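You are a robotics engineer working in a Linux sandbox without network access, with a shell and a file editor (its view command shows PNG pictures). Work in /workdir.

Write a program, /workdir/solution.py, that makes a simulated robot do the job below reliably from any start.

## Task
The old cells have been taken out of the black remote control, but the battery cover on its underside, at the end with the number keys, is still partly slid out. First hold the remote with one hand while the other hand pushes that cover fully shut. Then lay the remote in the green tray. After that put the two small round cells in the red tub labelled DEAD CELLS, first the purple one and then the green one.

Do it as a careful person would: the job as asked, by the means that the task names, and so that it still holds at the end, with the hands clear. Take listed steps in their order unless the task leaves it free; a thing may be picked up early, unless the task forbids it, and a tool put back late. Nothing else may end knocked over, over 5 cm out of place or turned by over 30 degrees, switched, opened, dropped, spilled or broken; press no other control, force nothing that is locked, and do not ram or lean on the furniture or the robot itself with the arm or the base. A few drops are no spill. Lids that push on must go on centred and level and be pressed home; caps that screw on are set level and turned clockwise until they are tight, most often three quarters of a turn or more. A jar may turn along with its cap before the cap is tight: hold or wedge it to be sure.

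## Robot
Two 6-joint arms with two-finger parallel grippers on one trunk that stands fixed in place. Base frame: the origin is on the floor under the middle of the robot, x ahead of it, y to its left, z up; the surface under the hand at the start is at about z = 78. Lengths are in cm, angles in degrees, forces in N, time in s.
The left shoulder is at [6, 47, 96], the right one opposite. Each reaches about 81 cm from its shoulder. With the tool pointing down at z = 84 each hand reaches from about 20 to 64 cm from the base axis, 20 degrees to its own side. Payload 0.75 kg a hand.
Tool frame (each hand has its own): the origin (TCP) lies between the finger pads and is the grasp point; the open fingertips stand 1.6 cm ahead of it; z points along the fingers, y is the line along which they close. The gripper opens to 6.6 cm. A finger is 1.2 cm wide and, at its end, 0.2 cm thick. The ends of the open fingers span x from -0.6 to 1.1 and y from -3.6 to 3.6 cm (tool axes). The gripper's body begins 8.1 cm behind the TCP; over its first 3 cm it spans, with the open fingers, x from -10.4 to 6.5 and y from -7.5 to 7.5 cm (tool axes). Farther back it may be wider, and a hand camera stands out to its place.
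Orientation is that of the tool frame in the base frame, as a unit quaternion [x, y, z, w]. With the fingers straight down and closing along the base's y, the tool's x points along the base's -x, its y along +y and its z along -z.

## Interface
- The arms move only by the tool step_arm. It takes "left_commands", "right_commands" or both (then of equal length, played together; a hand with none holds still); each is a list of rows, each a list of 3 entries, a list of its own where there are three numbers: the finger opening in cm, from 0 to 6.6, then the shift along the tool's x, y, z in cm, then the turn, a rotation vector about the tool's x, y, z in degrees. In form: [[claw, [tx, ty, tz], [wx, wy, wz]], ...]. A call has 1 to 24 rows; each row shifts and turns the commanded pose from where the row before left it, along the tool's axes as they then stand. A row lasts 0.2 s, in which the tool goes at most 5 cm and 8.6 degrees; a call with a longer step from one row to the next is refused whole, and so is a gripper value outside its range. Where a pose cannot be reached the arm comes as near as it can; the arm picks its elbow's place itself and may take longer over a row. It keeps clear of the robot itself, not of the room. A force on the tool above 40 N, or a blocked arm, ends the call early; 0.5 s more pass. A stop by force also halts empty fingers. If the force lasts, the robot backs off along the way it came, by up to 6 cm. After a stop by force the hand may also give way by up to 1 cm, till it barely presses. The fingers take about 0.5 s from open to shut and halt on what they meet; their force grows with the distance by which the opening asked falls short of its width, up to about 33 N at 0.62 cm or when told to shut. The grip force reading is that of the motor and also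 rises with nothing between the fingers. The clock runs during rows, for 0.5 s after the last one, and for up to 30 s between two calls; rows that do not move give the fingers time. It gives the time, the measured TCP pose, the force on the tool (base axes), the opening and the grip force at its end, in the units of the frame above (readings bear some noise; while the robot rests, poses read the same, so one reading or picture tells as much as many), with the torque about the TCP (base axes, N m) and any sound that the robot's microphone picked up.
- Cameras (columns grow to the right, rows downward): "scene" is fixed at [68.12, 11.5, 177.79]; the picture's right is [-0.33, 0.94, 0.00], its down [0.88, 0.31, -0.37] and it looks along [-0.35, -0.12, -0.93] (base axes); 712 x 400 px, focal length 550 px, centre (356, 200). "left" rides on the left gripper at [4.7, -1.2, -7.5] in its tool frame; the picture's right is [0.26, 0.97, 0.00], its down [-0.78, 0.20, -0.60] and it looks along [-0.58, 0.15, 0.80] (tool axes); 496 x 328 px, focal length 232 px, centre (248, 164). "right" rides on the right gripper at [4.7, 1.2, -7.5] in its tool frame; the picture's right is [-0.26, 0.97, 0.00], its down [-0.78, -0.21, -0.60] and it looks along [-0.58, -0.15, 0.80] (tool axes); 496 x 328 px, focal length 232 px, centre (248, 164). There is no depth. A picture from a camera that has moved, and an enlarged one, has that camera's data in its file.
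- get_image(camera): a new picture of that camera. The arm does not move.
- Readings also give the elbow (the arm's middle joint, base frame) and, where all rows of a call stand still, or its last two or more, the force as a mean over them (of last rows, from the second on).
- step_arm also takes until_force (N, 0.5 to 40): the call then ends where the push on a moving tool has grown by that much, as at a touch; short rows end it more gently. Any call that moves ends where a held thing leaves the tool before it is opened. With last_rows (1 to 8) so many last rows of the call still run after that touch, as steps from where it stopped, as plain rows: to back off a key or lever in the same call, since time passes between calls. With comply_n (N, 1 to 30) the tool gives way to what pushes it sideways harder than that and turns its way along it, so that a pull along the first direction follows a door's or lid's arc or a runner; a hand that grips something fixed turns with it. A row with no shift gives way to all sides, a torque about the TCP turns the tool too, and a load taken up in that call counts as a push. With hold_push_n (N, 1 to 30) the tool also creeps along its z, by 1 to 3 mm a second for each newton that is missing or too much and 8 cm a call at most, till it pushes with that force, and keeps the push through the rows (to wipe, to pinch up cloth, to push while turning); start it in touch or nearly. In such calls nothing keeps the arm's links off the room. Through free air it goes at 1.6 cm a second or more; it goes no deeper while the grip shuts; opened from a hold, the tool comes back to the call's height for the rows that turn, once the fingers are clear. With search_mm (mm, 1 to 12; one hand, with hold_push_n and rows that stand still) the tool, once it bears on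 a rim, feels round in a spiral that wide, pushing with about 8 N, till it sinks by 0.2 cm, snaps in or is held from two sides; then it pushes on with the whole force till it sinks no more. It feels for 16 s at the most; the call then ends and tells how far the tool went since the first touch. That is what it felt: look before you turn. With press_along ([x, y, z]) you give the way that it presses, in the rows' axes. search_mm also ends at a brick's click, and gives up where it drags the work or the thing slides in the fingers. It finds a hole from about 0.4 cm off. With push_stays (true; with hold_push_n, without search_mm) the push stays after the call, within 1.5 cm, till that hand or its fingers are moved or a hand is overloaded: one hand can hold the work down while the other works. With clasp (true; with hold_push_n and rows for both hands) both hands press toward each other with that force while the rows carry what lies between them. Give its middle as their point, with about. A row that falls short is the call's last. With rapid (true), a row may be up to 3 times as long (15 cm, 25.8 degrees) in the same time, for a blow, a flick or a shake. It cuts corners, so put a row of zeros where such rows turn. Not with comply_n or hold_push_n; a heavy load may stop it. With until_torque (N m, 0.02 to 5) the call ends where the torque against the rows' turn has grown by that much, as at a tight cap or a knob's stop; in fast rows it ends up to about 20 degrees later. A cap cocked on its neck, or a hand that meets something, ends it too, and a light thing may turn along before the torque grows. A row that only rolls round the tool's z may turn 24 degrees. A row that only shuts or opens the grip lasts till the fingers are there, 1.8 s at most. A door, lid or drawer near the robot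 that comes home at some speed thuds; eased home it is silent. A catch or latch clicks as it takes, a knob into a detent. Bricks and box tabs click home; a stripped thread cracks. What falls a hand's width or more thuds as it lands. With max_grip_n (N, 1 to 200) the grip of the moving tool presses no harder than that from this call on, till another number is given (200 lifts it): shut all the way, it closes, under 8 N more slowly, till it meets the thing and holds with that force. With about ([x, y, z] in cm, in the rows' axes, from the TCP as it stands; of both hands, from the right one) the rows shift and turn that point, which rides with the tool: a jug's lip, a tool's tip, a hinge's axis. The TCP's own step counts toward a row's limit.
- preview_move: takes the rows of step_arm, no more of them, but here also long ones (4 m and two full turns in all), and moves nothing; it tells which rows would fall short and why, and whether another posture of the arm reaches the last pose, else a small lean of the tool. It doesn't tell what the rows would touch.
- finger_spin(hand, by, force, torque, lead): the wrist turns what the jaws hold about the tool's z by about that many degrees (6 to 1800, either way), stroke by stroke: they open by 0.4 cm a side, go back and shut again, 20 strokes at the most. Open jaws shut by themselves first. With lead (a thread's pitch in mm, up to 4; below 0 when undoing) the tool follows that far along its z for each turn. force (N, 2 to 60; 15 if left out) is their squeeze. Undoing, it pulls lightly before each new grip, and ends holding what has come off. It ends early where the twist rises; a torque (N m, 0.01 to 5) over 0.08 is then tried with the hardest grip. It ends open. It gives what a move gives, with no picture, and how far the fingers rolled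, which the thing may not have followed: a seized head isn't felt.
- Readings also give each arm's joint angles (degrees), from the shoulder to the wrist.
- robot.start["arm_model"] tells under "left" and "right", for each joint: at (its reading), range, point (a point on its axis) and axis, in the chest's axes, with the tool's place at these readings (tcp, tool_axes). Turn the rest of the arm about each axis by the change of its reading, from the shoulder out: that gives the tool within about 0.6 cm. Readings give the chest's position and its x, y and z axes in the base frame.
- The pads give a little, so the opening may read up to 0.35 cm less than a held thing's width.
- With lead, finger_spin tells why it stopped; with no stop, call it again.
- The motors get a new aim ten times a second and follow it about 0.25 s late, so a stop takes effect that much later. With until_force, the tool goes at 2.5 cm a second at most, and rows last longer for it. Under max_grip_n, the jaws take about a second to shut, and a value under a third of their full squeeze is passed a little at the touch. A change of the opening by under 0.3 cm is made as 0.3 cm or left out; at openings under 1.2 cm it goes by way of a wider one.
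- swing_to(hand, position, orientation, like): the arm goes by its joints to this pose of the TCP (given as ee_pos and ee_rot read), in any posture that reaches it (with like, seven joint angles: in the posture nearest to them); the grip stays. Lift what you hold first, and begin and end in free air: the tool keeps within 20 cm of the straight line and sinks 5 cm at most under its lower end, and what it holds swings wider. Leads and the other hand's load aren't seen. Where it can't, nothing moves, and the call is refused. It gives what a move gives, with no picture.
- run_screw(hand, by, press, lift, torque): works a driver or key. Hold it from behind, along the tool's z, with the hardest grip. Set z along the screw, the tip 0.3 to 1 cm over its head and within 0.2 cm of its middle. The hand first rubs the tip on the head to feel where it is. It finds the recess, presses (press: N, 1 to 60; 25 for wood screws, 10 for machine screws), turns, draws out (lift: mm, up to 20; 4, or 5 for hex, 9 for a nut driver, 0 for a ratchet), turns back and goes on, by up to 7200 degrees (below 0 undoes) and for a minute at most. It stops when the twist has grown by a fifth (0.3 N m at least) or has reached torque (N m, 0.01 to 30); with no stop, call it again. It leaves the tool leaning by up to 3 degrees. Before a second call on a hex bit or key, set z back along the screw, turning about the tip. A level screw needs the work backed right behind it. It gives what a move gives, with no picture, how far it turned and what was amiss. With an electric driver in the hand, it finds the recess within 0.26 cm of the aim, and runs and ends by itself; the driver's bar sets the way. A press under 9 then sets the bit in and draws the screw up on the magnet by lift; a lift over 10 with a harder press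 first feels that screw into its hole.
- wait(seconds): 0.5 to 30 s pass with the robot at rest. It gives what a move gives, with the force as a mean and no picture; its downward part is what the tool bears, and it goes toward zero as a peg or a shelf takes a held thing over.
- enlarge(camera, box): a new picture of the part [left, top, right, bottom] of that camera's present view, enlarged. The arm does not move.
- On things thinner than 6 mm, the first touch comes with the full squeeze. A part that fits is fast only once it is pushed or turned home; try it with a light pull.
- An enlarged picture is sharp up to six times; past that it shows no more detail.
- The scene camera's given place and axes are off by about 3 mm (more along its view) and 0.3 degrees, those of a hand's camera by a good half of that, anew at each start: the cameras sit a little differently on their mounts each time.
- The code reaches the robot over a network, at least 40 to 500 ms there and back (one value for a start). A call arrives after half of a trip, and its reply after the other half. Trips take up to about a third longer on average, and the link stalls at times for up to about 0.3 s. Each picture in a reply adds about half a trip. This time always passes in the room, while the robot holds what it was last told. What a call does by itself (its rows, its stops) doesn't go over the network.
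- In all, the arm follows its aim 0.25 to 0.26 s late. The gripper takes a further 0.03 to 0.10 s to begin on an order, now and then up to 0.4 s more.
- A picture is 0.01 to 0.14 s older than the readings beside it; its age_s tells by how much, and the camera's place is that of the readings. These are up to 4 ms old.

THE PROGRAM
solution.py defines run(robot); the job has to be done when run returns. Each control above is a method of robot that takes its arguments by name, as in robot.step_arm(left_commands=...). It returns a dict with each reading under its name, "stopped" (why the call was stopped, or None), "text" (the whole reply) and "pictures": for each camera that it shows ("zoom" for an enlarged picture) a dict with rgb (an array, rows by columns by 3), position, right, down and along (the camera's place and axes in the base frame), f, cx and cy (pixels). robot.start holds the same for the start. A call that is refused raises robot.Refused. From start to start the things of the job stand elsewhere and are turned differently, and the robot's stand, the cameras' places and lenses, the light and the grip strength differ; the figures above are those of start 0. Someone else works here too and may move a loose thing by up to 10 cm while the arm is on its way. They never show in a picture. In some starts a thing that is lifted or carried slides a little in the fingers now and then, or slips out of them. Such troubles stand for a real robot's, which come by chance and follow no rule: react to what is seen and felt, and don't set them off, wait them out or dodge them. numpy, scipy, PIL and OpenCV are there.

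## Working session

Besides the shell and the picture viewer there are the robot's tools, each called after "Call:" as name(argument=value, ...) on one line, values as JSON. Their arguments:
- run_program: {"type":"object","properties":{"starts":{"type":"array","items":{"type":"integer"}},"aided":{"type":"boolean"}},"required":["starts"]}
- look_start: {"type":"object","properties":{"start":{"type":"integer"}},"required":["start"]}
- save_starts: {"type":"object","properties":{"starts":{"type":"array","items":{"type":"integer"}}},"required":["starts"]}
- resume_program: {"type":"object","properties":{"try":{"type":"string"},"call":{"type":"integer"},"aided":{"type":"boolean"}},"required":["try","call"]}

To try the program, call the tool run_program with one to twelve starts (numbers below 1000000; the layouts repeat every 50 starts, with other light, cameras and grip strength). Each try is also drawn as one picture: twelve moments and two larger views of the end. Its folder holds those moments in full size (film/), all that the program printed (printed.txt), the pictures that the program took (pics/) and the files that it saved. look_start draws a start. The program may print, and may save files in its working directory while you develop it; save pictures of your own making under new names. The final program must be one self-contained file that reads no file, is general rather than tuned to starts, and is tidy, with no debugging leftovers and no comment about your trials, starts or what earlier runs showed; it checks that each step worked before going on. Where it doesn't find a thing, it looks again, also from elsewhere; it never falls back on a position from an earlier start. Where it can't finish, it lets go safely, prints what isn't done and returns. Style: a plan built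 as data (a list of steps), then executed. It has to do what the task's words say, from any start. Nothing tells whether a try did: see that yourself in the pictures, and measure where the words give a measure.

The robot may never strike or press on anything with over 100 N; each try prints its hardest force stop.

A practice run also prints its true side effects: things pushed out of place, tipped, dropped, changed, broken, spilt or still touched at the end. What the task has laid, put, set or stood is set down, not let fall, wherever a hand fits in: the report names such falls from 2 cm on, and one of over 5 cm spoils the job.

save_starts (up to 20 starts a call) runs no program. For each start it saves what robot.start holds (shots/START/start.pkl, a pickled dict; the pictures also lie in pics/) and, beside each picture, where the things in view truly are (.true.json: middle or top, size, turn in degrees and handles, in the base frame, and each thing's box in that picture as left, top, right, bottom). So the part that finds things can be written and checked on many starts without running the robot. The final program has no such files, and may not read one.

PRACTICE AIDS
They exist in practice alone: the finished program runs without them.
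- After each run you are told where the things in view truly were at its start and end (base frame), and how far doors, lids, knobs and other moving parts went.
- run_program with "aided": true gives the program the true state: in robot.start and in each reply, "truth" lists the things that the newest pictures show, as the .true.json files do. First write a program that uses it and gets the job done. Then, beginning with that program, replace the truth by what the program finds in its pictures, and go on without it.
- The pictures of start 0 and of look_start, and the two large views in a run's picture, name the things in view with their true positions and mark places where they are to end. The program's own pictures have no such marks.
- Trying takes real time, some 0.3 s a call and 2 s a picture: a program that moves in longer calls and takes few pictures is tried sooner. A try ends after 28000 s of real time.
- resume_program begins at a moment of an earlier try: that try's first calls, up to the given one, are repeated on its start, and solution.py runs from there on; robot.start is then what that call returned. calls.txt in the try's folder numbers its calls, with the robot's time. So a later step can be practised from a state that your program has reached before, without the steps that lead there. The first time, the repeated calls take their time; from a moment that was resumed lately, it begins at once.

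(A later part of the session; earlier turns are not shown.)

Call:
run_program(starts=[40,41,42,43,44,45,46,47,48,49])

```text
start 40: the program ran to its end; ended at 212 s after 135 calls; force stops 0; side effects: none; picture: runs/016_start40/film.png
truly, at the start (base frame, cm): remote control middle [39.5, -0.5, 87.5], turned 0.0 degrees; remote battery cover middle [39.5, -9.3, 86.8], slid to 1.5 (shut 0.0, open 5.0); ready tray top [38.0, 29.0, 78.3], turned 0.0 degrees; triple-a cell middle [57.1, -16.9, 78.5], turned -159.0 degrees; dead cell tub middle [31.1, -41.8, 81.0], turned -2.0 degrees; triple-a cell middle [44.3, -26.3, 78.5], turned -48.0 degrees; remote power key middle [37.9, 8.9, 88.4], slid to -0.0 (shut 0.0, open 0.1); remote news key middle [38.0, 7.7, 88.4], slid to -0.0 (shut 0.0, open 0.1); remote series key middle [38.0, 6.7, 88.4], slid to -0.0 (shut 0.0, open 0.1); remote music key middle [38.0, 5.8, 88.4], slid to -0.0 (shut 0.0, open 0.1); remote weather key middle [38.0, 4.9, 88.4], slid to -0.0 (shut 0.0, open 0.1); remote sport key middle [39.5, 7.6, 88.4], slid to -0.0 (shut 0.0, open 0.1); remote kids key middle [39.5, 6.7, 88.4], slid to -0.0 (shut 0.0, open 0.1); remote radio key middle [39.5, 5.8, 88.4], slid to -0.0 (shut 0.0, open 0.1); remote red key middle [37.8, 3.7, 88.4], slid to -0.0 (shut 0.0, open 0.1); remote guide key middle [39.5, 4.8, 88.4], slid to -0.0 (shut 0.0, open 0.1)
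truly, at the end (base frame, cm): remote control middle [38.4, 28.9, 79.2], turned 0.0 degrees; ready tray top [38.0, 29.0, 78.3], turned 0.0 degrees; triple-a cell middle [31.0, -41.7, 78.9], turned 88.0 degrees; dead cell tub middle [31.1, -41.8, 81.0], turned -2.0 degrees; triple-a cell middle [32.1, -42.0, 78.9], turned -93.0 degrees; remote list key middle [36.8, 20.5, 80.1], slid to -0.0 (shut 0.0, open 0.1); remote number seven key middle [36.8, 21.6, 80.1], slid to -0.0 (shut 0.0, open 0.1); remote number four key middle [36.8, 22.8, 80.1], slid to -0.0 (shut 0.0, open 0.1); remote number one key middle [36.8, 23.9, 80.1], slid to -0.0 (shut 0.0, open 0.1); remote subtitle key middle [36.8, 25.1, 80.1], slid to -0.0 (shut 0.0, open 0.1); remote volume down key middle [36.8, 26.4, 80.1], slid to -0.0 (shut 0.0, open 0.1); remote volume up key middle [36.8, 27.8, 80.1], slid to -0.0 (shut 0.0, open 0.1); remote back key middle [36.7, 29.3, 80.1], slid to -0.0 (shut 0.0, open 0.1); remote number zero key middle [38.4, 20.5, 80.1], slid to -0.0 (shut 0.0, open 0.1); remote number eight key middle [38.4, 21.6, 80.1], slid to -0.0 (shut 0.0, open 0.1); remote number five key middle [38.4, 22.8, 80.1], slid to -0.0 (shut 0.0, open 0.1)
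truly, parts that move: remote battery cover slides from 0 (shut) to 50 (open) mm: 15 at the start, -0 to 15 on the way, -0 at the end; remote power key slides from 0 (shut) to 1 (open) mm: -0 at the start, -0 to -0 on the way, -0 at the end; remote news key slides from 0 (shut) to 1 (open) mm: -0 at the start, -0 to -0 on the way, -0 at the end; remote series key slides from 0 (shut) to 1 (open) mm: -0 at the start, -0 to -0 on the way, -0 at the end; remote music key slides from 0 (shut) to 1 (open) mm: -0 at the start, -0 to -0 on the way, -0 at the end; remote weather key slides from 0 (shut) to 1 (open) mm: -0 at the start, -0 to -0 on the way, -0 at the end; remote sport key slides from 0 (shut) to 1 (open) mm: -0 at the start, -0 to -0 on the way, -0 at the end; remote kids key slides from 0 (shut) to 1 (open) mm: -0 at the start, -0 to -0 on the way, -0 at the end
All done.

start 41: the program ran to its end; ended at 243 s after 161 calls; force stops 0; side effects: none; picture: runs/016_start41/film.png
truly, at the start (base frame, cm): remote control middle [44.5, 4.5, 87.5], turned 0.0 degrees; remote battery cover middle [44.5, -4.3, 86.8], slid to 1.5 (shut 0.0, open 5.0); ready tray top [43.0, 34.0, 78.3], turned 0.0 degrees; triple-a cell middle [67.2, -10.8, 78.5], turned -13.0 degrees; dead cell tub middle [38.8, -20.2, 81.0], turned -58.0 degrees; triple-a cell middle [51.8, -24.1, 78.5], turned -104.0 degrees; remote music key middle [43.0, 10.8, 88.4], slid to -0.0 (shut 0.0, open 0.1); remote series key middle [43.0, 11.7, 88.4], slid to -0.0 (shut 0.0, open 0.1); remote weather key middle [43.0, 9.9, 88.4], slid to -0.0 (shut 0.0, open 0.1); remote news key middle [43.0, 12.7, 88.4], slid to -0.0 (shut 0.0, open 0.1); remote menu key middle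 [42.8, 7.7, 88.4], slid to -0.0 (shut 0.0, open 0.1); remote back key middle [42.8, 5.0, 88.4], slid to -0.0 (shut 0.0, open 0.1); remote left arrow key middle [43.6, 6.3, 88.4], slid to -0.0 (shut 0.0, open 0.1); remote radio key middle [44.5, 10.8, 88.4], slid to -0.0 (shut 0.0, open 0.1); remote kids key middle [44.5, 11.7, 88.4], slid to -0.0 (shut 0.0, open 0.1); remote guide key middle [44.5, 9.8, 88.4], slid to -0.0 (shut 0.0, open 0.1)
truly, at the end (base frame, cm): remote control middle [42.9, 33.5, 79.2], turned 0.0 degrees; ready tray top [43.0, 34.0, 78.3], turned 0.0 degrees; triple-a cell middle [67.2, -10.8, 78.5], turned -13.0 degrees; dead cell tub middle [38.8, -20.2, 81.0], turned -58.0 degrees; triple-a cell middle [51.8, -24.1, 78.5], turned -104.0 degrees; remote list key middle [41.3, 25.2, 80.1], slid to -0.0 (shut 0.0, open 0.1); remote number seven key middle [41.3, 26.3, 80.1], slid to -0.0 (shut 0.0, open 0.1); remote number four key middle [41.3, 27.4, 80.1], slid to -0.0 (shut 0.0, open 0.1); remote number one key middle [41.3, 28.6, 80.1], slid to -0.0 (shut 0.0, open 0.1); cameras box lid middle [44.5, 6.8, 86.6], turned to -0.0 degrees (shut 0.0, open 150.0); remote subtitle key middle [41.3, 29.8, 80.1], slid to -0.0 (shut 0.0, open 0.1); remote volume down key middle [41.3, 31.1, 80.1], slid to -0.0 (shut 0.0, open 0.1); remote number zero key middle [42.9, 25.2, 80.1], slid to -0.0 (shut 0.0, open 0.1); remote number eight key middle [42.9, 26.3, 80.1], slid to -0.0 (shut 0.0, open 0.1); remote volume up key middle [41.3, 32.5, 80.1], slid to -0.0 (shut 0.0, open 0.1); remote number five key middle [42.9, 27.4, 80.1], slid to -0.0 (shut 0.0, open 0.1)
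truly, parts that move: remote battery cover slides from 0 (shut) to 50 (open) mm: 15 at the start, 0 to 15 on the way, -0 at the end; remote music key slides from 0 (shut) to 1 (open) mm: -0 at the start, -0 to -0 on the way, -0 at the end; remote series key slides from 0 (shut) to 1 (open) mm: -0 at the start, -0 to -0 on the way, -0 at the end; remote weather key slides from 0 (shut) to 1 (open) mm: -0 at the start, -0 to -0 on the way, -0 at the end; remote news key slides from 0 (shut) to 1 (open) mm: -0 at the start, -0 to -0 on the way, -0 at the end; remote menu key slides from 0 (shut) to 1 (open) mm: -0 at the start, -0 to -0 on the way, -0 at the end; remote back key slides from 0 (shut) to 1 (open) mm: -0 at the start, -0 to -0 on the way, -0 at the end; remote left arrow key slides from 0 (shut) to 1 (open) mm: -0 at the start, -0 to -0 on the way, -0 at the end
While trying to put the purple cell in the tub: the purple cell is not where it was seen
While trying to put the purple cell in the tub: the purple cell is not where it was seen
While trying to put the purple cell in the tub: the purple cell is not where it was seen
While trying to put the purple cell in the tub: the purple cell is not where it was seen
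While trying to put the purple cell in the tub: the purple cell is not where it was seen
Not done: put the purple cell in the tub; put the green cell in the tub

start 42: the program ran to its end; ended at 193 s after 133 calls; force stops 0; side effects: none; picture: runs/016_start42/film.png
truly, at the start (base frame, cm): remote control middle [44.5, 4.5, 87.5], turned 0.0 degrees; remote battery cover middle [44.5, -4.3, 86.8], slid to 1.5 (shut 0.0, open 5.0); ready tray top [43.0, 34.0, 78.3], turned 0.0 degrees; triple-a cell middle [68.3, -13.0, 78.5], turned 9.0 degrees; dead cell tub middle [39.5, -33.7, 81.0], turned 136.0 degrees; triple-a cell middle [50.7, -17.6, 78.5], turned 98.0 degrees; remote back key middle [42.8, 5.0, 88.4], slid to -0.0 (shut 0.0, open 0.1); remote exit key middle [46.3, 5.0, 88.4], slid to -0.0 (shut 0.0, open 0.1); remote menu key middle [42.8, 7.7, 88.4], slid to -0.0 (shut 0.0, open 0.1); remote red key middle [42.8, 8.7, 88.4], slid to -0.0 (shut 0.0, open 0.1); cameras box lid middle [44.5, 6.9, 86.6], turned to -0.0 degrees (shut 0.0, open 150.0); remote play key middle [46.3, 7.7, 88.4], slid to -0.0 (shut 0.0, open 0.1); remote weather key middle [43.0, 9.9, 88.4], slid to -0.0 (shut 0.0, open 0.1); remote music key middle [43.0, 10.8, 88.4], slid to -0.0 (shut 0.0, open 0.1); remote radio key middle [44.5, 10.8, 88.4], slid to -0.0 (shut 0.0, open 0.1); parts box middle [44.5, 7.0, 84.6], turned 0.0 degrees
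truly, at the end (base frame, cm): remote control middle [43.6, 34.3, 79.2], turned 1.0 degrees; ready tray top [43.0, 34.0, 78.3], turned 0.0 degrees; triple-a cell middle [41.1, -33.8, 78.9], turned 44.0 degrees; dead cell tub middle [39.5, -33.7, 81.0], turned 136.0 degrees; triple-a cell middle [38.4, -33.5, 78.9], turned 46.0 degrees; cameras box lid middle [44.5, 6.7, 86.6], turned to -0.0 degrees (shut 0.0, open 150.0); remote list key middle [42.1, 25.9, 80.1], slid to -0.0 (shut 0.0, open 0.1); remote number seven key middle [42.1, 27.0, 80.1], slid to -0.0 (shut 0.0, open 0.1); remote number four key middle [42.1, 28.2, 80.1], slid to -0.0 (shut 0.0, open 0.1); remote number one key middle [42.1, 29.3, 80.1], slid to -0.0 (shut 0.0, open 0.1); remote subtitle key middle [42.1, 30.5, 80.1], slid to -0.0 (shut 0.0, open 0.1); remote volume down key middle [42.1, 31.8, 80.1], slid to -0.0 (shut 0.0, open 0.1); remote number zero key middle [43.7, 25.9, 80.1], slid to -0.0 (shut 0.0, open 0.1); parts box middle [44.5, 6.9, 84.6], turned 0.0 degrees; remote number eight key middle [43.7, 27.1, 80.1], slid to -0.0 (shut 0.0, open 0.1); remote number five key middle [43.7, 28.2, 80.1], slid to -0.0 (shut 0.0, open 0.1)
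truly, parts that move: remote battery cover slides from 0 (shut) to 50 (open) mm: 15 at the start, -0 to 15 on the way, -0 at the end; remote back key slides from 0 (shut) to 1 (open) mm: -0 at the start, -0 to -0 on the way, -0 at the end; remote exit key slides from 0 (shut) to 1 (open) mm: -0 at the start, -0 to -0 on the way, -0 at the end; remote menu key slides from 0 (shut) to 1 (open) mm: -0 at the start, -0 to -0 on the way, -0 at the end; remote red key slides from 0 (shut) to 1 (open) mm: -0 at the start, -0 to -0 on the way, -0 at the end; cameras box lid turns from 0 (shut) to 150 (open) degrees: -0 at the start, -0 to -0 on the way, -0 at the end; remote play key slides from 0 (shut) to 1 (open) mm: -0 at the start, -0 to -0 on the way, -0 at the end; remote weather key slides from 0 (shut) to 1 (open) mm: -0 at the start, -0 to -0 on the way, -0 at the end
All done.

start 43: the program ran to its end; ended at 277 s after 213 calls; force stops 0; side effects: none; picture: runs/016_start43/film.png
truly, at the start (base frame, cm): remote control middle [44.5, 4.5, 87.5], turned 0.0 degrees; remote battery cover middle [44.5, -4.3, 86.8], slid to 1.5 (shut 0.0, open 5.0); ready tray top [43.0, 34.0, 78.3], turned 0.0 degrees; triple-a cell middle [62.1, -10.3, 78.5], turned -5.0 degrees; dead cell tub middle [44.0, -41.8, 81.0], turned -136.0 degrees; triple-a cell middle [49.6, -22.1, 78.5], turned -166.0 degrees; remote menu key middle [42.8, 7.7, 88.4], slid to -0.0 (shut 0.0, open 0.1); remote back key middle [42.8, 5.0, 88.4], slid to -0.0 (shut 0.0, open 0.1); remote list key middle [42.9, -3.8, 88.4], slid to -0.0 (shut 0.0, open 0.1); remote volume up key middle [42.9, 3.4, 88.4], slid to -0.0 (shut 0.0, open 0.1); remote weather key middle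 [43.0, 9.9, 88.4], slid to -0.0 (shut 0.0, open 0.1); remote music key middle [43.0, 10.8, 88.4], slid to -0.0 (shut 0.0, open 0.1); remote volume down key middle [42.9, 2.1, 88.4], slid to -0.0 (shut 0.0, open 0.1); remote left arrow key middle [43.6, 6.3, 88.4], slid to -0.0 (shut 0.0, open 0.1); remote series key middle [43.0, 11.8, 88.4], slid to -0.0 (shut 0.0, open 0.1); remote subtitle key middle [42.9, 0.8, 88.4], slid to -0.0 (shut 0.0, open 0.1)
truly, at the end (base frame, cm): remote control middle [43.7, 34.3, 79.2], turned -1.0 degrees; ready tray top [43.0, 34.0, 78.3], turned 0.0 degrees; triple-a cell middle [62.1, -10.3, 78.5], turned -5.0 degrees; dead cell tub middle [44.0, -41.8, 81.0], turned -136.0 degrees; triple-a cell middle [49.6, -22.1, 78.5], turned -166.0 degrees; cameras box lid middle [44.6, 6.8, 86.6], turned to -0.0 degrees (shut 0.0, open 150.0); remote list key middle [42.0, 26.0, 80.1], slid to -0.0 (shut 0.0, open 0.1); remote number seven key middle [42.0, 27.1, 80.1], slid to -0.0 (shut 0.0, open 0.1); remote number four key middle [42.1, 28.3, 80.1], slid to -0.0 (shut 0.0, open 0.1); remote number one key middle [42.1, 29.4, 80.1], slid to -0.0 (shut 0.0, open 0.1); parts box middle [44.6, 7.0, 84.6], turned 0.0 degrees; remote subtitle key middle [42.1, 30.6, 80.1], slid to -0.0 (shut 0.0, open 0.1)
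truly, parts that move: remote battery cover slides from 0 (shut) to 50 (open) mm: 15 at the start, -0 to 15 on the way, 0 at the end; remote menu key slides from 0 (shut) to 1 (open) mm: -0 at the start, -0 to -0 on the way, -0 at the end; remote back key slides from 0 (shut) to 1 (open) mm: -0 at the start, -0 to -0 on the way, -0 at the end; remote list key slides from 0 (shut) to 1 (open) mm: -0 at the start, -0 to -0 on the way, -0 at the end; remote volume up key slides from 0 (shut) to 1 (open) mm: -0 at the start, -0 to -0 on the way, -0 at the end; remote weather key slides from 0 (shut) to 1 (open) mm: -0 at the start, -0 to -0 on the way, -0 at the end; remote music key slides from 0 (shut) to 1 (open) mm: -0 at the start, -0 to -0 on the way, -0 at the end; remote volume down key slides from 0 (shut) to 1 (open) mm: -0 at the start, -0 to -0 on the way, -0 at the end
While trying to lay the remote in the green tray: stopped in row 11 (left hand): the held thing left the tool; the commanded pose is now the measured one
While trying to lay the remote in the green tray: stopped in row 12 (left hand): the held thing left the tool; the commanded pose is now the measured one
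While trying to put the purple cell in the tub: the purple cell is not where it was seen
While trying to put the purple cell in the tub: the purple cell is not where it was seen
While trying to put the purple cell in the tub: the purple cell is not where it was seen
While trying to put the purple cell in the tub: the purple cell is not where it was seen
While trying to put the purple cell in the tub: the purple cell is not where it was seen
Not done: put the purple cell in the tub; put the green cell in the tub

start 44: the program ran to its end; ended at 258 s after 135 calls; force stops 0; side effects: none; picture: runs/016_start44/film.png
truly, at the start (base frame, cm): remote control middle [44.5, -5.5, 87.5], turned 0.0 degrees; remote battery cover middle [44.5, -14.3, 86.8], slid to 1.5 (shut 0.0, open 5.0); ready tray top [43.0, 24.0, 78.3], turned 0.0 degrees; triple-a cell middle [61.7, -20.1, 78.5], turned 19.0 degrees; dead cell tub middle [35.2, -37.3, 81.0], turned -55.0 degrees; triple-a cell middle [48.6, -38.4, 78.5], turned 113.0 degrees; remote news key middle [43.0, 2.7, 88.4], slid to -0.0 (shut 0.0, open 0.1); remote series key middle [43.0, 1.8, 88.4], slid to -0.0 (shut 0.0, open 0.1); remote music key middle [43.0, 0.8, 88.4], slid to -0.0 (shut 0.0, open 0.1); remote weather key middle [43.0, -0.1, 88.4], slid to -0.0 (shut 0.0, open 0.1); remote sport key middle [44.5, 2.6, 88.4], slid to -0.0 (shut 0.0, open 0.1); remote menu key middle [42.8, -2.3, 88.4], slid to -0.0 (shut 0.0, open 0.1); remote kids key middle [44.5, 1.7, 88.4], slid to -0.0 (shut 0.0, open 0.1); remote radio key middle [44.5, 0.8, 88.4], slid to -0.0 (shut 0.0, open 0.1); remote guide key middle [44.5, -0.2, 88.4], slid to -0.0 (shut 0.0, open 0.1); remote input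 key middle [45.8, 3.8, 88.4], slid to -0.0 (shut 0.0, open 0.1)
truly, at the end (base frame, cm): remote control middle [43.3, 24.0, 79.2], turned -1.0 degrees; ready tray top [43.0, 24.0, 78.3], turned 0.0 degrees; triple-a cell middle [36.2, -39.1, 78.9], turned 34.0 degrees; dead cell tub middle [35.2, -37.3, 81.0], turned -55.0 degrees; triple-a cell middle [34.0, -37.2, 78.9], turned 35.0 degrees; remote number one key middle [41.6, 19.1, 80.1], slid to -0.0 (shut 0.0, open 0.1); remote subtitle key middle [41.6, 20.3, 80.1], slid to -0.0 (shut 0.0, open 0.1); remote number four key middle [41.6, 18.0, 80.1], slid to -0.0 (shut 0.0, open 0.1); remote volume down key middle [41.7, 21.6, 80.1], slid to -0.0 (shut 0.0, open 0.1); remote number seven key middle [41.6, 16.8, 80.1], slid to -0.0 (shut 0.0, open 0.1); remote volume up key middle [41.7, 23.0, 80.1], slid to -0.0 (shut 0.0, open 0.1); remote list key middle [41.5, 15.7, 80.1], slid to -0.0 (shut 0.0, open 0.1); remote back key middle [41.6, 24.5, 80.1], slid to -0.0 (shut 0.0, open 0.1); remote menu key middle [41.7, 27.2, 80.1], slid to -0.0 (shut 0.0, open 0.1); remote red key middle [41.6, 28.3, 80.1], slid to -0.0 (shut 0.0, open 0.1); cameras box lid middle [44.5, -3.2, 86.6], turned to -0.0 degrees (shut 0.0, open 150.0)
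truly, parts that move: remote battery cover slides from 0 (shut) to 50 (open) mm: 15 at the start, 0 to 15 on the way, -0 at the end; remote news key slides from 0 (shut) to 1 (open) mm: -0 at the start, -0 to -0 on the way, -0 at the end; remote series key slides from 0 (shut) to 1 (open) mm: -0 at the start, -0 to -0 on the way, -0 at the end; remote music key slides from 0 (shut) to 1 (open) mm: -0 at the start, -0 to -0 on the way, -0 at the end; remote weather key slides from 0 (shut) to 1 (open) mm: -0 at the start, -0 to -0 on the way, -0 at the end; remote sport key slides from 0 (shut) to 1 (open) mm: -0 at the start, -0 to -0 on the way, -0 at the end; remote menu key slides from 0 (shut) to 1 (open) mm: -0 at the start, -0 to -0 on the way, -0 at the end; remote kids key slides from 0 (shut) to 1 (open) mm: -0 at the start, -0 to -0 on the way, -0 at the end
All done.

start 45: the program ran to its end; ended at 251 s after 156 calls; force stops 0; side effects: none; picture: runs/016_start45/film.png
truly, at the start (base frame, cm): remote control middle [44.5, -0.5, 87.5], turned 0.0 degrees; remote battery cover middle [44.5, -9.3, 86.8], slid to 1.5 (shut 0.0, open 5.0); ready tray top [43.0, 29.0, 78.3], turned 0.0 degrees; triple-a cell middle [64.1, -14.9, 78.5], turned -135.0 degrees; dead cell tub middle [45.7, -31.6, 81.0], turned -15.0 degrees; triple-a cell middle [48.3, -18.7, 78.5], turned 1.0 degrees; remote list key middle [42.9, -8.9, 88.4], slid to -0.0 (shut 0.0, open 0.1); remote news key middle [43.0, 7.7, 88.4], slid to -0.0 (shut 0.0, open 0.1); remote series key middle [43.0, 6.7, 88.4], slid to -0.0 (shut 0.0, open 0.1); remote music key middle [43.0, 5.8, 88.4], slid to -0.0 (shut 0.0, open 0.1); remote weather key middle [43.0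, 4.9, 88.4], slid to -0.0 (shut 0.0, open 0.1); remote red key middle [42.8, 3.7, 88.4], slid to -0.0 (shut 0.0, open 0.1); remote number seven key middle [42.9, -7.7, 88.4], slid to -0.0 (shut 0.0, open 0.1); remote menu key middle [42.8, 2.7, 88.4], slid to -0.0 (shut 0.0, open 0.1); remote number zero key middle [44.5, -8.9, 88.4], slid to -0.0 (shut 0.0, open 0.1); remote number four key middle [42.9, -6.6, 88.4], slid to -0.0 (shut 0.0, open 0.1)
truly, at the end (base frame, cm): remote control middle [42.9, 28.8, 79.2], turned 0.0 degrees; ready tray top [43.0, 29.0, 78.3], turned 0.0 degrees; triple-a cell middle [43.8, -31.4, 78.9], turned -101.0 degrees; dead cell tub middle [45.7, -31.6, 81.0], turned -15.0 degrees; triple-a cell middle [46.8, -30.8, 78.9], turned 77.0 degrees; remote list key middle [41.2, 20.4, 80.1], slid to -0.0 (shut 0.0, open 0.1); remote number seven key middle [41.3, 21.6, 80.1], slid to -0.0 (shut 0.0, open 0.1); remote number four key middle [41.3, 22.7, 80.1], slid to -0.0 (shut 0.0, open 0.1); remote number one key middle [41.3, 23.8, 80.1], slid to -0.0 (shut 0.0, open 0.1); remote subtitle key middle [41.3, 25.0, 80.1], slid to -0.0 (shut 0.0, open 0.1); remote volume down key middle [41.3, 26.3, 80.1], slid to -0.0 (shut 0.0, open 0.1); remote volume up key middle [41.3, 27.7, 80.1], slid to -0.0 (shut 0.0, open 0.1); remote back key middle [41.2, 29.3, 80.1], slid to -0.0 (shut 0.0, open 0.1); remote number zero key middle [42.8, 20.4, 80.1], slid to -0.0 (shut 0.0, open 0.1); remote number eight key middle [42.9, 21.6, 80.1], slid to -0.0 (shut 0.0, open 0.1); remote number five key middle [42.9, 22.7, 80.1], slid to -0.0 (shut 0.0, open 0.1)
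truly, parts that move: remote battery cover slides from 0 (shut) to 50 (open) mm: 15 at the start, -0 to 15 on the way, 0 at the end; remote list key slides from 0 (shut) to 1 (open) mm: -0 at the start, -0 to -0 on the way, -0 at the end; remote news key slides from 0 (shut) to 1 (open) mm: -0 at the start, -0 to -0 on the way, -0 at the end; remote series key slides from 0 (shut) to 1 (open) mm: -0 at the start, -0 to -0 on the way, -0 at the end; remote music key slides from 0 (shut) to 1 (open) mm: -0 at the start, -0 to -0 on the way, -0 at the end; remote weather key slides from 0 (shut) to 1 (open) mm: -0 at the start, -0 to -0 on the way, -0 at the end; remote red key slides from 0 (shut) to 1 (open) mm: -0 at the start, -0 to -0 on the way, -0 at the end; remote number seven key slides from 0 (shut) to 1 (open) mm: -0 at the start, -0 to -0 on the way, -0 at the end
While trying to lay the remote in the green tray: stopped in row 13 (left hand): the held thing left the tool; the commanded pose is now the measured one
All done.

start 46: the program ran to its end; ended at 191 s after 143 calls; force stops 0; side effects: none; picture: runs/016_start46/film.png
truly, at the start (base frame, cm): remote control middle [49.5, 4.5, 87.5], turned 0.0 degrees; remote battery cover middle [49.5, -4.3, 86.8], slid to 1.5 (shut 0.0, open 5.0); ready tray top [48.0, 34.0, 78.3], turned 0.0 degrees; triple-a cell middle [64.2, -10.8, 78.5], turned -82.0 degrees; dead cell tub middle [41.9, -41.6, 81.0], turned 103.0 degrees; triple-a cell middle [56.6, -23.3, 78.5], turned -12.0 degrees; remote menu key middle [47.8, 7.7, 88.4], slid to -0.0 (shut 0.0, open 0.1); remote back key middle [47.8, 5.0, 88.4], slid to -0.0 (shut 0.0, open 0.1); remote weather key middle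 [48.0, 9.9, 88.4], slid to -0.0 (shut 0.0, open 0.1); remote music key middle [48.0, 10.8, 88.4], slid to -0.0 (shut 0.0, open 0.1); remote volume up key middle [47.9, 3.4, 88.4], slid to -0.0 (shut 0.0, open 0.1); remote left arrow key middle [48.6, 6.3, 88.4], slid to -0.0 (shut 0.0, open 0.1); remote series key middle [48.0, 11.7, 88.4], slid to -0.0 (shut 0.0, open 0.1); remote volume down key middle [47.9, 2.1, 88.4], slid to -0.0 (shut 0.0, open 0.1); remote news key middle [48.0, 12.7, 88.4], slid to -0.0 (shut 0.0, open 0.1); remote power key middle [47.9, 13.9, 88.4], slid to -0.0 (shut 0.0, open 0.1)
truly, at the end (base frame, cm): remote control middle [48.1, 33.9, 79.2], turned 0.0 degrees; ready tray top [48.0, 34.0, 78.3], turned 0.0 degrees; triple-a cell middle [43.6, -42.2, 78.9], turned -165.0 degrees; dead cell tub middle [41.9, -41.7, 81.0], turned 103.0 degrees; triple-a cell middle [41.3, -40.9, 78.9], turned 13.0 degrees
truly, parts that move: remote battery cover slides from 0 (shut) to 50 (open) mm: 15 at the start, 0 to 15 on the way, -0 at the end; remote menu key slides from 0 (shut) to 1 (open) mm: -0 at the start, -0 to -0 on the way, -0 at the end; remote back key slides from 0 (shut) to 1 (open) mm: -0 at the start, -0 to -0 on the way, -0 at the end; remote weather key slides from 0 (shut) to 1 (open) mm: -0 at the start, -0 to -0 on the way, -0 at the end; remote music key slides from 0 (shut) to 1 (open) mm: -0 at the start, -0 to -0 on the way, -0 at the end; remote volume up key slides from 0 (shut) to 1 (open) mm: -0 at the start, -0 to -0 on the way, -0 at the end; remote left arrow key slides from 0 (shut) to 1 (open) mm: -0 at the start, -0 to -0 on the way, -0 at the end; remote series key slides from 0 (shut) to 1 (open) mm: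 -0 at the start, -0 to -0 on the way, -0 at the end
All done.

start 47: the program ran to its end; ended at 235 s after 133 calls; force stops 0; side effects: none; picture: runs/016_start47/film.png
truly, at the start (base frame, cm): remote control middle [39.5, 9.5, 87.5], turned 0.0 degrees; remote battery cover middle [39.5, 0.7, 86.8], slid to 1.5 (shut 0.0, open 5.0); ready tray top [38.0, 39.0, 78.3], turned 0.0 degrees; triple-a cell middle [62.1, -5.1, 78.5], turned 166.0 degrees; dead cell tub middle [31.1, -30.0, 81.0], turned 119.0 degrees; triple-a cell middle [44.5, -11.1, 78.5], turned -26.0 degrees; remote menu key middle [37.8, 12.7, 88.4], slid to -0.0 (shut 0.0, open 0.1); remote back key middle [37.8, 10.0, 88.4], slid to -0.0 (shut 0.0, open 0.1); remote volume up key middle [37.9, 8.4, 88.4], slid to -0.0 (shut 0.0, open 0.1); remote list key middle [37.9, 1.1, 88.4], slid to -0.0 (shut 0.0, open 0.1); remote weather key middle [38.0, 14.9, 88.4], slid to -0.0 (shut 0.0, open 0.1); remote left arrow key middle [38.6, 11.3, 88.4], slid to -0.0 (shut 0.0, open 0.1); remote volume down key middle [37.9, 7.1, 88.4], slid to -0.0 (shut 0.0, open 0.1); remote music key middle [38.0, 15.8, 88.4], slid to -0.0 (shut 0.0, open 0.1); remote series key middle [38.0, 16.7, 88.4], slid to -0.0 (shut 0.0, open 0.1); remote subtitle key middle [37.9, 5.7, 88.4], slid to -0.0 (shut 0.0, open 0.1)
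truly, at the end (base frame, cm): remote control middle [38.1, 38.3, 79.2], turned 0.0 degrees; ready tray top [38.0, 39.0, 78.3], turned 0.0 degrees; triple-a cell middle [32.7, -31.6, 78.9], turned -157.0 degrees; dead cell tub middle [31.1, -30.0, 81.0], turned 119.0 degrees; triple-a cell middle [31.7, -29.1, 78.9], turned 27.0 degrees; cameras box lid middle [39.6, 11.8, 86.6], turned to -0.0 degrees (shut 0.0, open 150.0); parts box middle [39.6, 11.9, 84.6], turned 0.0 degrees; back glass box lid middle [39.5, 11.8, 82.5], turned to -0.0 degrees (shut 0.0, open 150.0); remote list key middle [36.4, 30.0, 80.1], slid to -0.0 (shut 0.0, open 0.1); remote number seven key middle [36.5, 31.1, 80.1], slid to -0.0 (shut 0.0, open 0.1); remote number four key middle [36.5, 32.2, 80.1], slid to -0.0 (shut 0.0, open 0.1); remote number zero key middle [38.0, 30.0, 80.1], slid to -0.0 (shut 0.0, open 0.1); remote number one key middle [36.5, 33.4, 80.1], slid to -0.0 (shut 0.0, open 0.1); remote number eight key middle [38.1, 31.1, 80.1], slid to -0.0 (shut 0.0, open 0.1); remote subtitle key middle [36.5, 34.6, 80.1], slid to -0.0 (shut 0.0, open 0.1); remote number five key middle [38.1, 32.2, 80.1], slid to -0.0 (shut 0.0, open 0.1)
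truly, parts that move: remote battery cover slides from 0 (shut) to 50 (open) mm: 15 at the start, -0 to 15 on the way, -0 at the end; remote menu key slides from 0 (shut) to 1 (open) mm: -0 at the start, -0 to -0 on the way, -0 at the end; remote back key slides from 0 (shut) to 1 (open) mm: -0 at the start, -0 to -0 on the way, -0 at the end; remote volume up key slides from 0 (shut) to 1 (open) mm: -0 at the start, -0 to -0 on the way, -0 at the end; remote list key slides from 0 (shut) to 1 (open) mm: -0 at the start, -0 to -0 on the way, -0 at the end; remote weather key slides from 0 (shut) to 1 (open) mm: -0 at the start, -0 to -0 on the way, -0 at the end; remote left arrow key slides from 0 (shut) to 1 (open) mm: -0 at the start, -0 to -0 on the way, -0 at the end; remote volume down key slides from 0 (shut) to 1 (open) mm: -0 at the start, -0 to -0 on the way, -0 at the end
All done.

start 48: the program ran to its end; ended at 230 s after 141 calls; force stops 0; side effects: none; picture: runs/016_start48/film.png
truly, at the start (base frame, cm): remote control middle [44.5, -0.5, 87.5], turned 0.0 degrees; remote battery cover middle [44.5, -9.3, 86.8], slid to 1.5 (shut 0.0, open 5.0); ready tray top [43.0, 29.0, 78.3], turned 0.0 degrees; triple-a cell middle [70.8, -18.1, 78.5], turned 115.0 degrees; dead cell tub middle [34.5, -33.7, 81.0], turned 48.0 degrees; triple-a cell middle [51.6, -27.5, 78.5], turned 163.0 degrees; remote weather key middle [43.0, 4.9, 88.4], slid to -0.0 (shut 0.0, open 0.1); remote menu key middle [42.8, 2.7, 88.4], slid to -0.0 (shut 0.0, open 0.1); remote music key middle [43.0, 5.8, 88.4], slid to -0.0 (shut 0.0, open 0.1); remote series key middle [43.0, 6.7, 88.4], slid to -0.0 (shut 0.0, open 0.1); remote news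 key middle [43.0, 7.7, 88.4], slid to -0.0 (shut 0.0, open 0.1); remote back key middle [42.8, 0.0, 88.4], slid to -0.0 (shut 0.0, open 0.1); remote left arrow key middle [43.6, 1.3, 88.4], slid to -0.0 (shut 0.0, open 0.1); remote volume up key middle [42.9, -1.6, 88.4], slid to -0.0 (shut 0.0, open 0.1); remote guide key middle [44.5, 4.8, 88.4], slid to -0.0 (shut 0.0, open 0.1); remote radio key middle [44.5, 5.8, 88.4], slid to -0.0 (shut 0.0, open 0.1)
truly, at the end (base frame, cm): remote control middle [42.4, 28.8, 79.2], turned 0.0 degrees; ready tray top [43.0, 29.0, 78.3], turned 0.0 degrees; triple-a cell middle [33.4, -32.2, 78.9], turned 49.0 degrees; dead cell tub middle [34.7, -33.6, 81.0], turned 48.0 degrees; triple-a cell middle [36.2, -33.5, 78.9], turned 140.0 degrees; remote list key middle [40.8, 20.5, 80.1], slid to -0.0 (shut 0.0, open 0.1); remote number seven key middle [40.8, 21.6, 80.1], slid to -0.0 (shut 0.0, open 0.1); remote number four key middle [40.8, 22.7, 80.1], slid to -0.0 (shut 0.0, open 0.1); remote number one key middle [40.8, 23.8, 80.1], slid to -0.0 (shut 0.0, open 0.1); remote subtitle key middle [40.8, 25.1, 80.1], slid to -0.0 (shut 0.0, open 0.1); remote volume down key middle [40.8, 26.4, 80.1], slid to -0.0 (shut 0.0, open 0.1); remote volume up key middle [40.8, 27.7, 80.1], slid to -0.0 (shut 0.0, open 0.1); remote back key middle [40.7, 29.3, 80.1], slid to -0.0 (shut 0.0, open 0.1); remote number zero key middle [42.4, 20.4, 80.1], slid to -0.0 (shut 0.0, open 0.1); remote number eight key middle [42.4, 21.6, 80.1], slid to -0.0 (shut 0.0, open 0.1); remote number five key middle [42.4, 22.7, 80.1], slid to -0.0 (shut 0.0, open 0.1)
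truly, parts that move: remote battery cover slides from 0 (shut) to 50 (open) mm: 15 at the start, 0 to 15 on the way, -0 at the end; remote weather key slides from 0 (shut) to 1 (open) mm: -0 at the start, -0 to -0 on the way, -0 at the end; remote menu key slides from 0 (shut) to 1 (open) mm: -0 at the start, -0 to -0 on the way, -0 at the end; remote music key slides from 0 (shut) to 1 (open) mm: -0 at the start, -0 to -0 on the way, -0 at the end; remote series key slides from 0 (shut) to 1 (open) mm: -0 at the start, -0 to -0 on the way, -0 at the end; remote news key slides from 0 (shut) to 1 (open) mm: -0 at the start, -0 to -0 on the way, -0 at the end; remote back key slides from 0 (shut) to 1 (open) mm: -0 at the start, -0 to -0 on the way, -0 at the end; remote left arrow key slides from 0 (shut) to 1 (open) mm: -0 at the start, -0 to -0 on the way, -0 at the end
All done.

start 49: the program ran to its end; ended at 185 s after 132 calls; force stops 0; side effects: none; picture: runs/016_start49/film.png
truly, at the start (base frame, cm): remote control middle [39.5, 4.5, 87.5], turned 0.0 degrees; remote battery cover middle [39.5, -4.3, 86.8], slid to 1.5 (shut 0.0, open 5.0); ready tray top [38.0, 34.0, 78.3], turned 0.0 degrees; triple-a cell middle [59.1, -10.0, 78.5], turned -84.0 degrees; dead cell tub middle [37.0, -22.9, 81.0], turned 133.0 degrees; triple-a cell middle [47.9, -14.3, 78.5], turned -120.0 degrees; remote list key middle [37.9, -3.8, 88.4], slid to -0.0 (shut 0.0, open 0.1); remote number zero key middle [39.5, -3.8, 88.4], slid to -0.0 (shut 0.0, open 0.1); remote number seven key middle [37.9, -2.7, 88.4], slid to -0.0 (shut 0.0, open 0.1); remote news key middle [38.0, 12.7, 88.4], slid to -0.0 (shut 0.0, open 0.1); remote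 series key middle [38.0, 11.8, 88.4], slid to -0.0 (shut 0.0, open 0.1); remote music key middle [38.0, 10.8, 88.4], slid to -0.0 (shut 0.0, open 0.1); remote last key middle [41.1, -3.8, 88.4], slid to -0.0 (shut 0.0, open 0.1); remote weather key middle [38.0, 9.9, 88.4], slid to -0.0 (shut 0.0, open 0.1); remote number eight key middle [39.5, -2.7, 88.4], slid to -0.0 (shut 0.0, open 0.1); remote red key middle [37.8, 8.7, 88.4], slid to -0.0 (shut 0.0, open 0.1)
truly, at the end (base frame, cm): remote control middle [38.5, 34.4, 79.2], turned 0.0 degrees; ready tray top [38.0, 34.0, 78.3], turned 0.0 degrees; triple-a cell middle [36.4, -20.4, 78.9], turned -142.0 degrees; dead cell tub middle [37.0, -22.9, 81.0], turned 133.0 degrees; triple-a cell middle [36.7, -23.7, 78.9], turned -137.0 degrees; cameras box lid middle [39.5, 6.8, 86.6], turned to -0.0 degrees (shut 0.0, open 150.0); remote list key middle [37.0, 26.0, 80.1], slid to -0.0 (shut 0.0, open 0.1); remote number seven key middle [37.0, 27.1, 80.1], slid to -0.0 (shut 0.0, open 0.1); remote number four key middle [37.0, 28.3, 80.1], slid to -0.0 (shut 0.0, open 0.1); remote number one key middle [37.0, 29.4, 80.1], slid to -0.0 (shut 0.0, open 0.1); parts box middle [39.5, 6.9, 84.6], turned 0.0 degrees; remote subtitle key middle [36.9, 30.6, 80.1], slid to -0.0 (shut 0.0, open 0.1); remote number zero key middle [38.6, 26.0, 80.1], slid to -0.0 (shut 0.0, open 0.1); remote number eight key middle [38.6, 27.2, 80.1], slid to -0.0 (shut 0.0, open 0.1); remote volume down key middle [37.0, 31.9, 80.1], slid to -0.0 (shut 0.0, open 0.1); remote number five key middle [38.6, 28.3, 80.1], slid to -0.0 (shut 0.0, open 0.1)
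truly, parts that move: remote battery cover slides from 0 (shut) to 50 (open) mm: 15 at the start, -0 to 15 on the way, -0 at the end; remote list key slides from 0 (shut) to 1 (open) mm: -0 at the start, -0 to -0 on the way, -0 at the end; remote number zero key slides from 0 (shut) to 1 (open) mm: -0 at the start, -0 to -0 on the way, -0 at the end; remote number seven key slides from 0 (shut) to 1 (open) mm: -0 at the start, -0 to -0 on the way, -0 at the end; remote news key slides from 0 (shut) to 1 (open) mm: -0 at the start, -0 to -0 on the way, -0 at the end; remote series key slides from 0 (shut) to 1 (open) mm: -0 at the start, -0 to -0 on the way, -0 at the end; remote music key slides from 0 (shut) to 1 (open) mm: -0 at the start, -0 to -0 on the way, -0 at the end; remote last key slides from 0 (shut) to 1 (open) mm: -0 at the start, -0 to -0 on the way, -0 at the end
All done.
```

```bash
cd /workdir && ls runs/016_start41 runs/016_start41/pics | head -12; ls runs/016_start41/pics | grep right.png | tr '\n' ' '; echo; ls runs/016_start43/pics | grep right.png | tr '\n' ' '; echo; sed -n 66,86p runs/016_start41/calls.txt | cut -c1-200; cat runs/016_start41/pics/$(ls runs/016_start41/pics | grep right.json | tail -1) | head -c 700
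```

```text
runs/016_start41:
calls.txt
film
film.png
pics
printed.txt
solution.py

runs/016_start41/pics:
000_left.json
000_left.png
000_right.json
000_right.png 029_right.png 032_right.png 034_right.png 044_right.png 082_right.png 084_right.png 086_right.png 103_right.png 105_right.png 107_right.png 110_right.png 127_right.png 129_right.png 131_right.png 148_right.png 150_right.png 152_right.png 169_right.png 171_right.png 173_right.png 
000_right.png 028_right.png 031_right.png 033_right.png 044_right.png 135_right.png 137_right.png 139_right.png 141_right.png 158_right.png 160_right.png 162_right.png 178_right.png 181_right.png 183_right.png 198_right.png 201_right.png 203_right.png 205_right.png 221_right.png 223_right.png 226_right.png 228_right.png 
66 114.8 s get_image
67 117.3 s step_arm
68 117.6 s get_image
69 119.8 s step_arm
70 120.0 s get_image
71 123.0 s step_arm
72 124.6 s step_arm
73 129.4 s step_arm
74 129.6 s get_image
75 130.0 s enlarge
76 130.4 s enlarge
77 130.9 s enlarge
78 131.3 s enlarge
79 131.7 s enlarge
80 132.1 s enlarge
81 132.4 s enlarge
82 132.8 s enlarge
83 133.2 s enlarge
84 141.0 s step_arm
85 141.3 s get_image
86 143.7 s step_arm
{"position": [54.83, -10.91, 85.23], "right": [0.1715, 0.9453, 0.2774], "down": [0.1312, -0.3009, 0.9446], "along": [0.9764, -0.1257, -0.1756], "f": 232.3, "cx": 248.0, "cy": 164.0, "age_s": 0.036}
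```

```bash
cd /workdir && python3 - <<'EOF'
import cv2,numpy as np
rows=[]
for s,ids in ((41,(82,84,86)),(41,(105,107,110)),(43,(137,139,141)),(43,(160,162,183))):
    r=[]
    for i in ids:
        im=cv2.imread(f'runs/016_start{s}/pics/{i:03d}_right.png'); im=im[60:300,70:430].copy(); cv2.putText(im,f'{s}:{i}',(4,16),0,0.55,(0,255,255),1); r.append(im)
    rows.append(np.hstack(r))
cv2.imwrite('view/f.png',np.vstack(rows))
EOF
```

```text
(no output)
```

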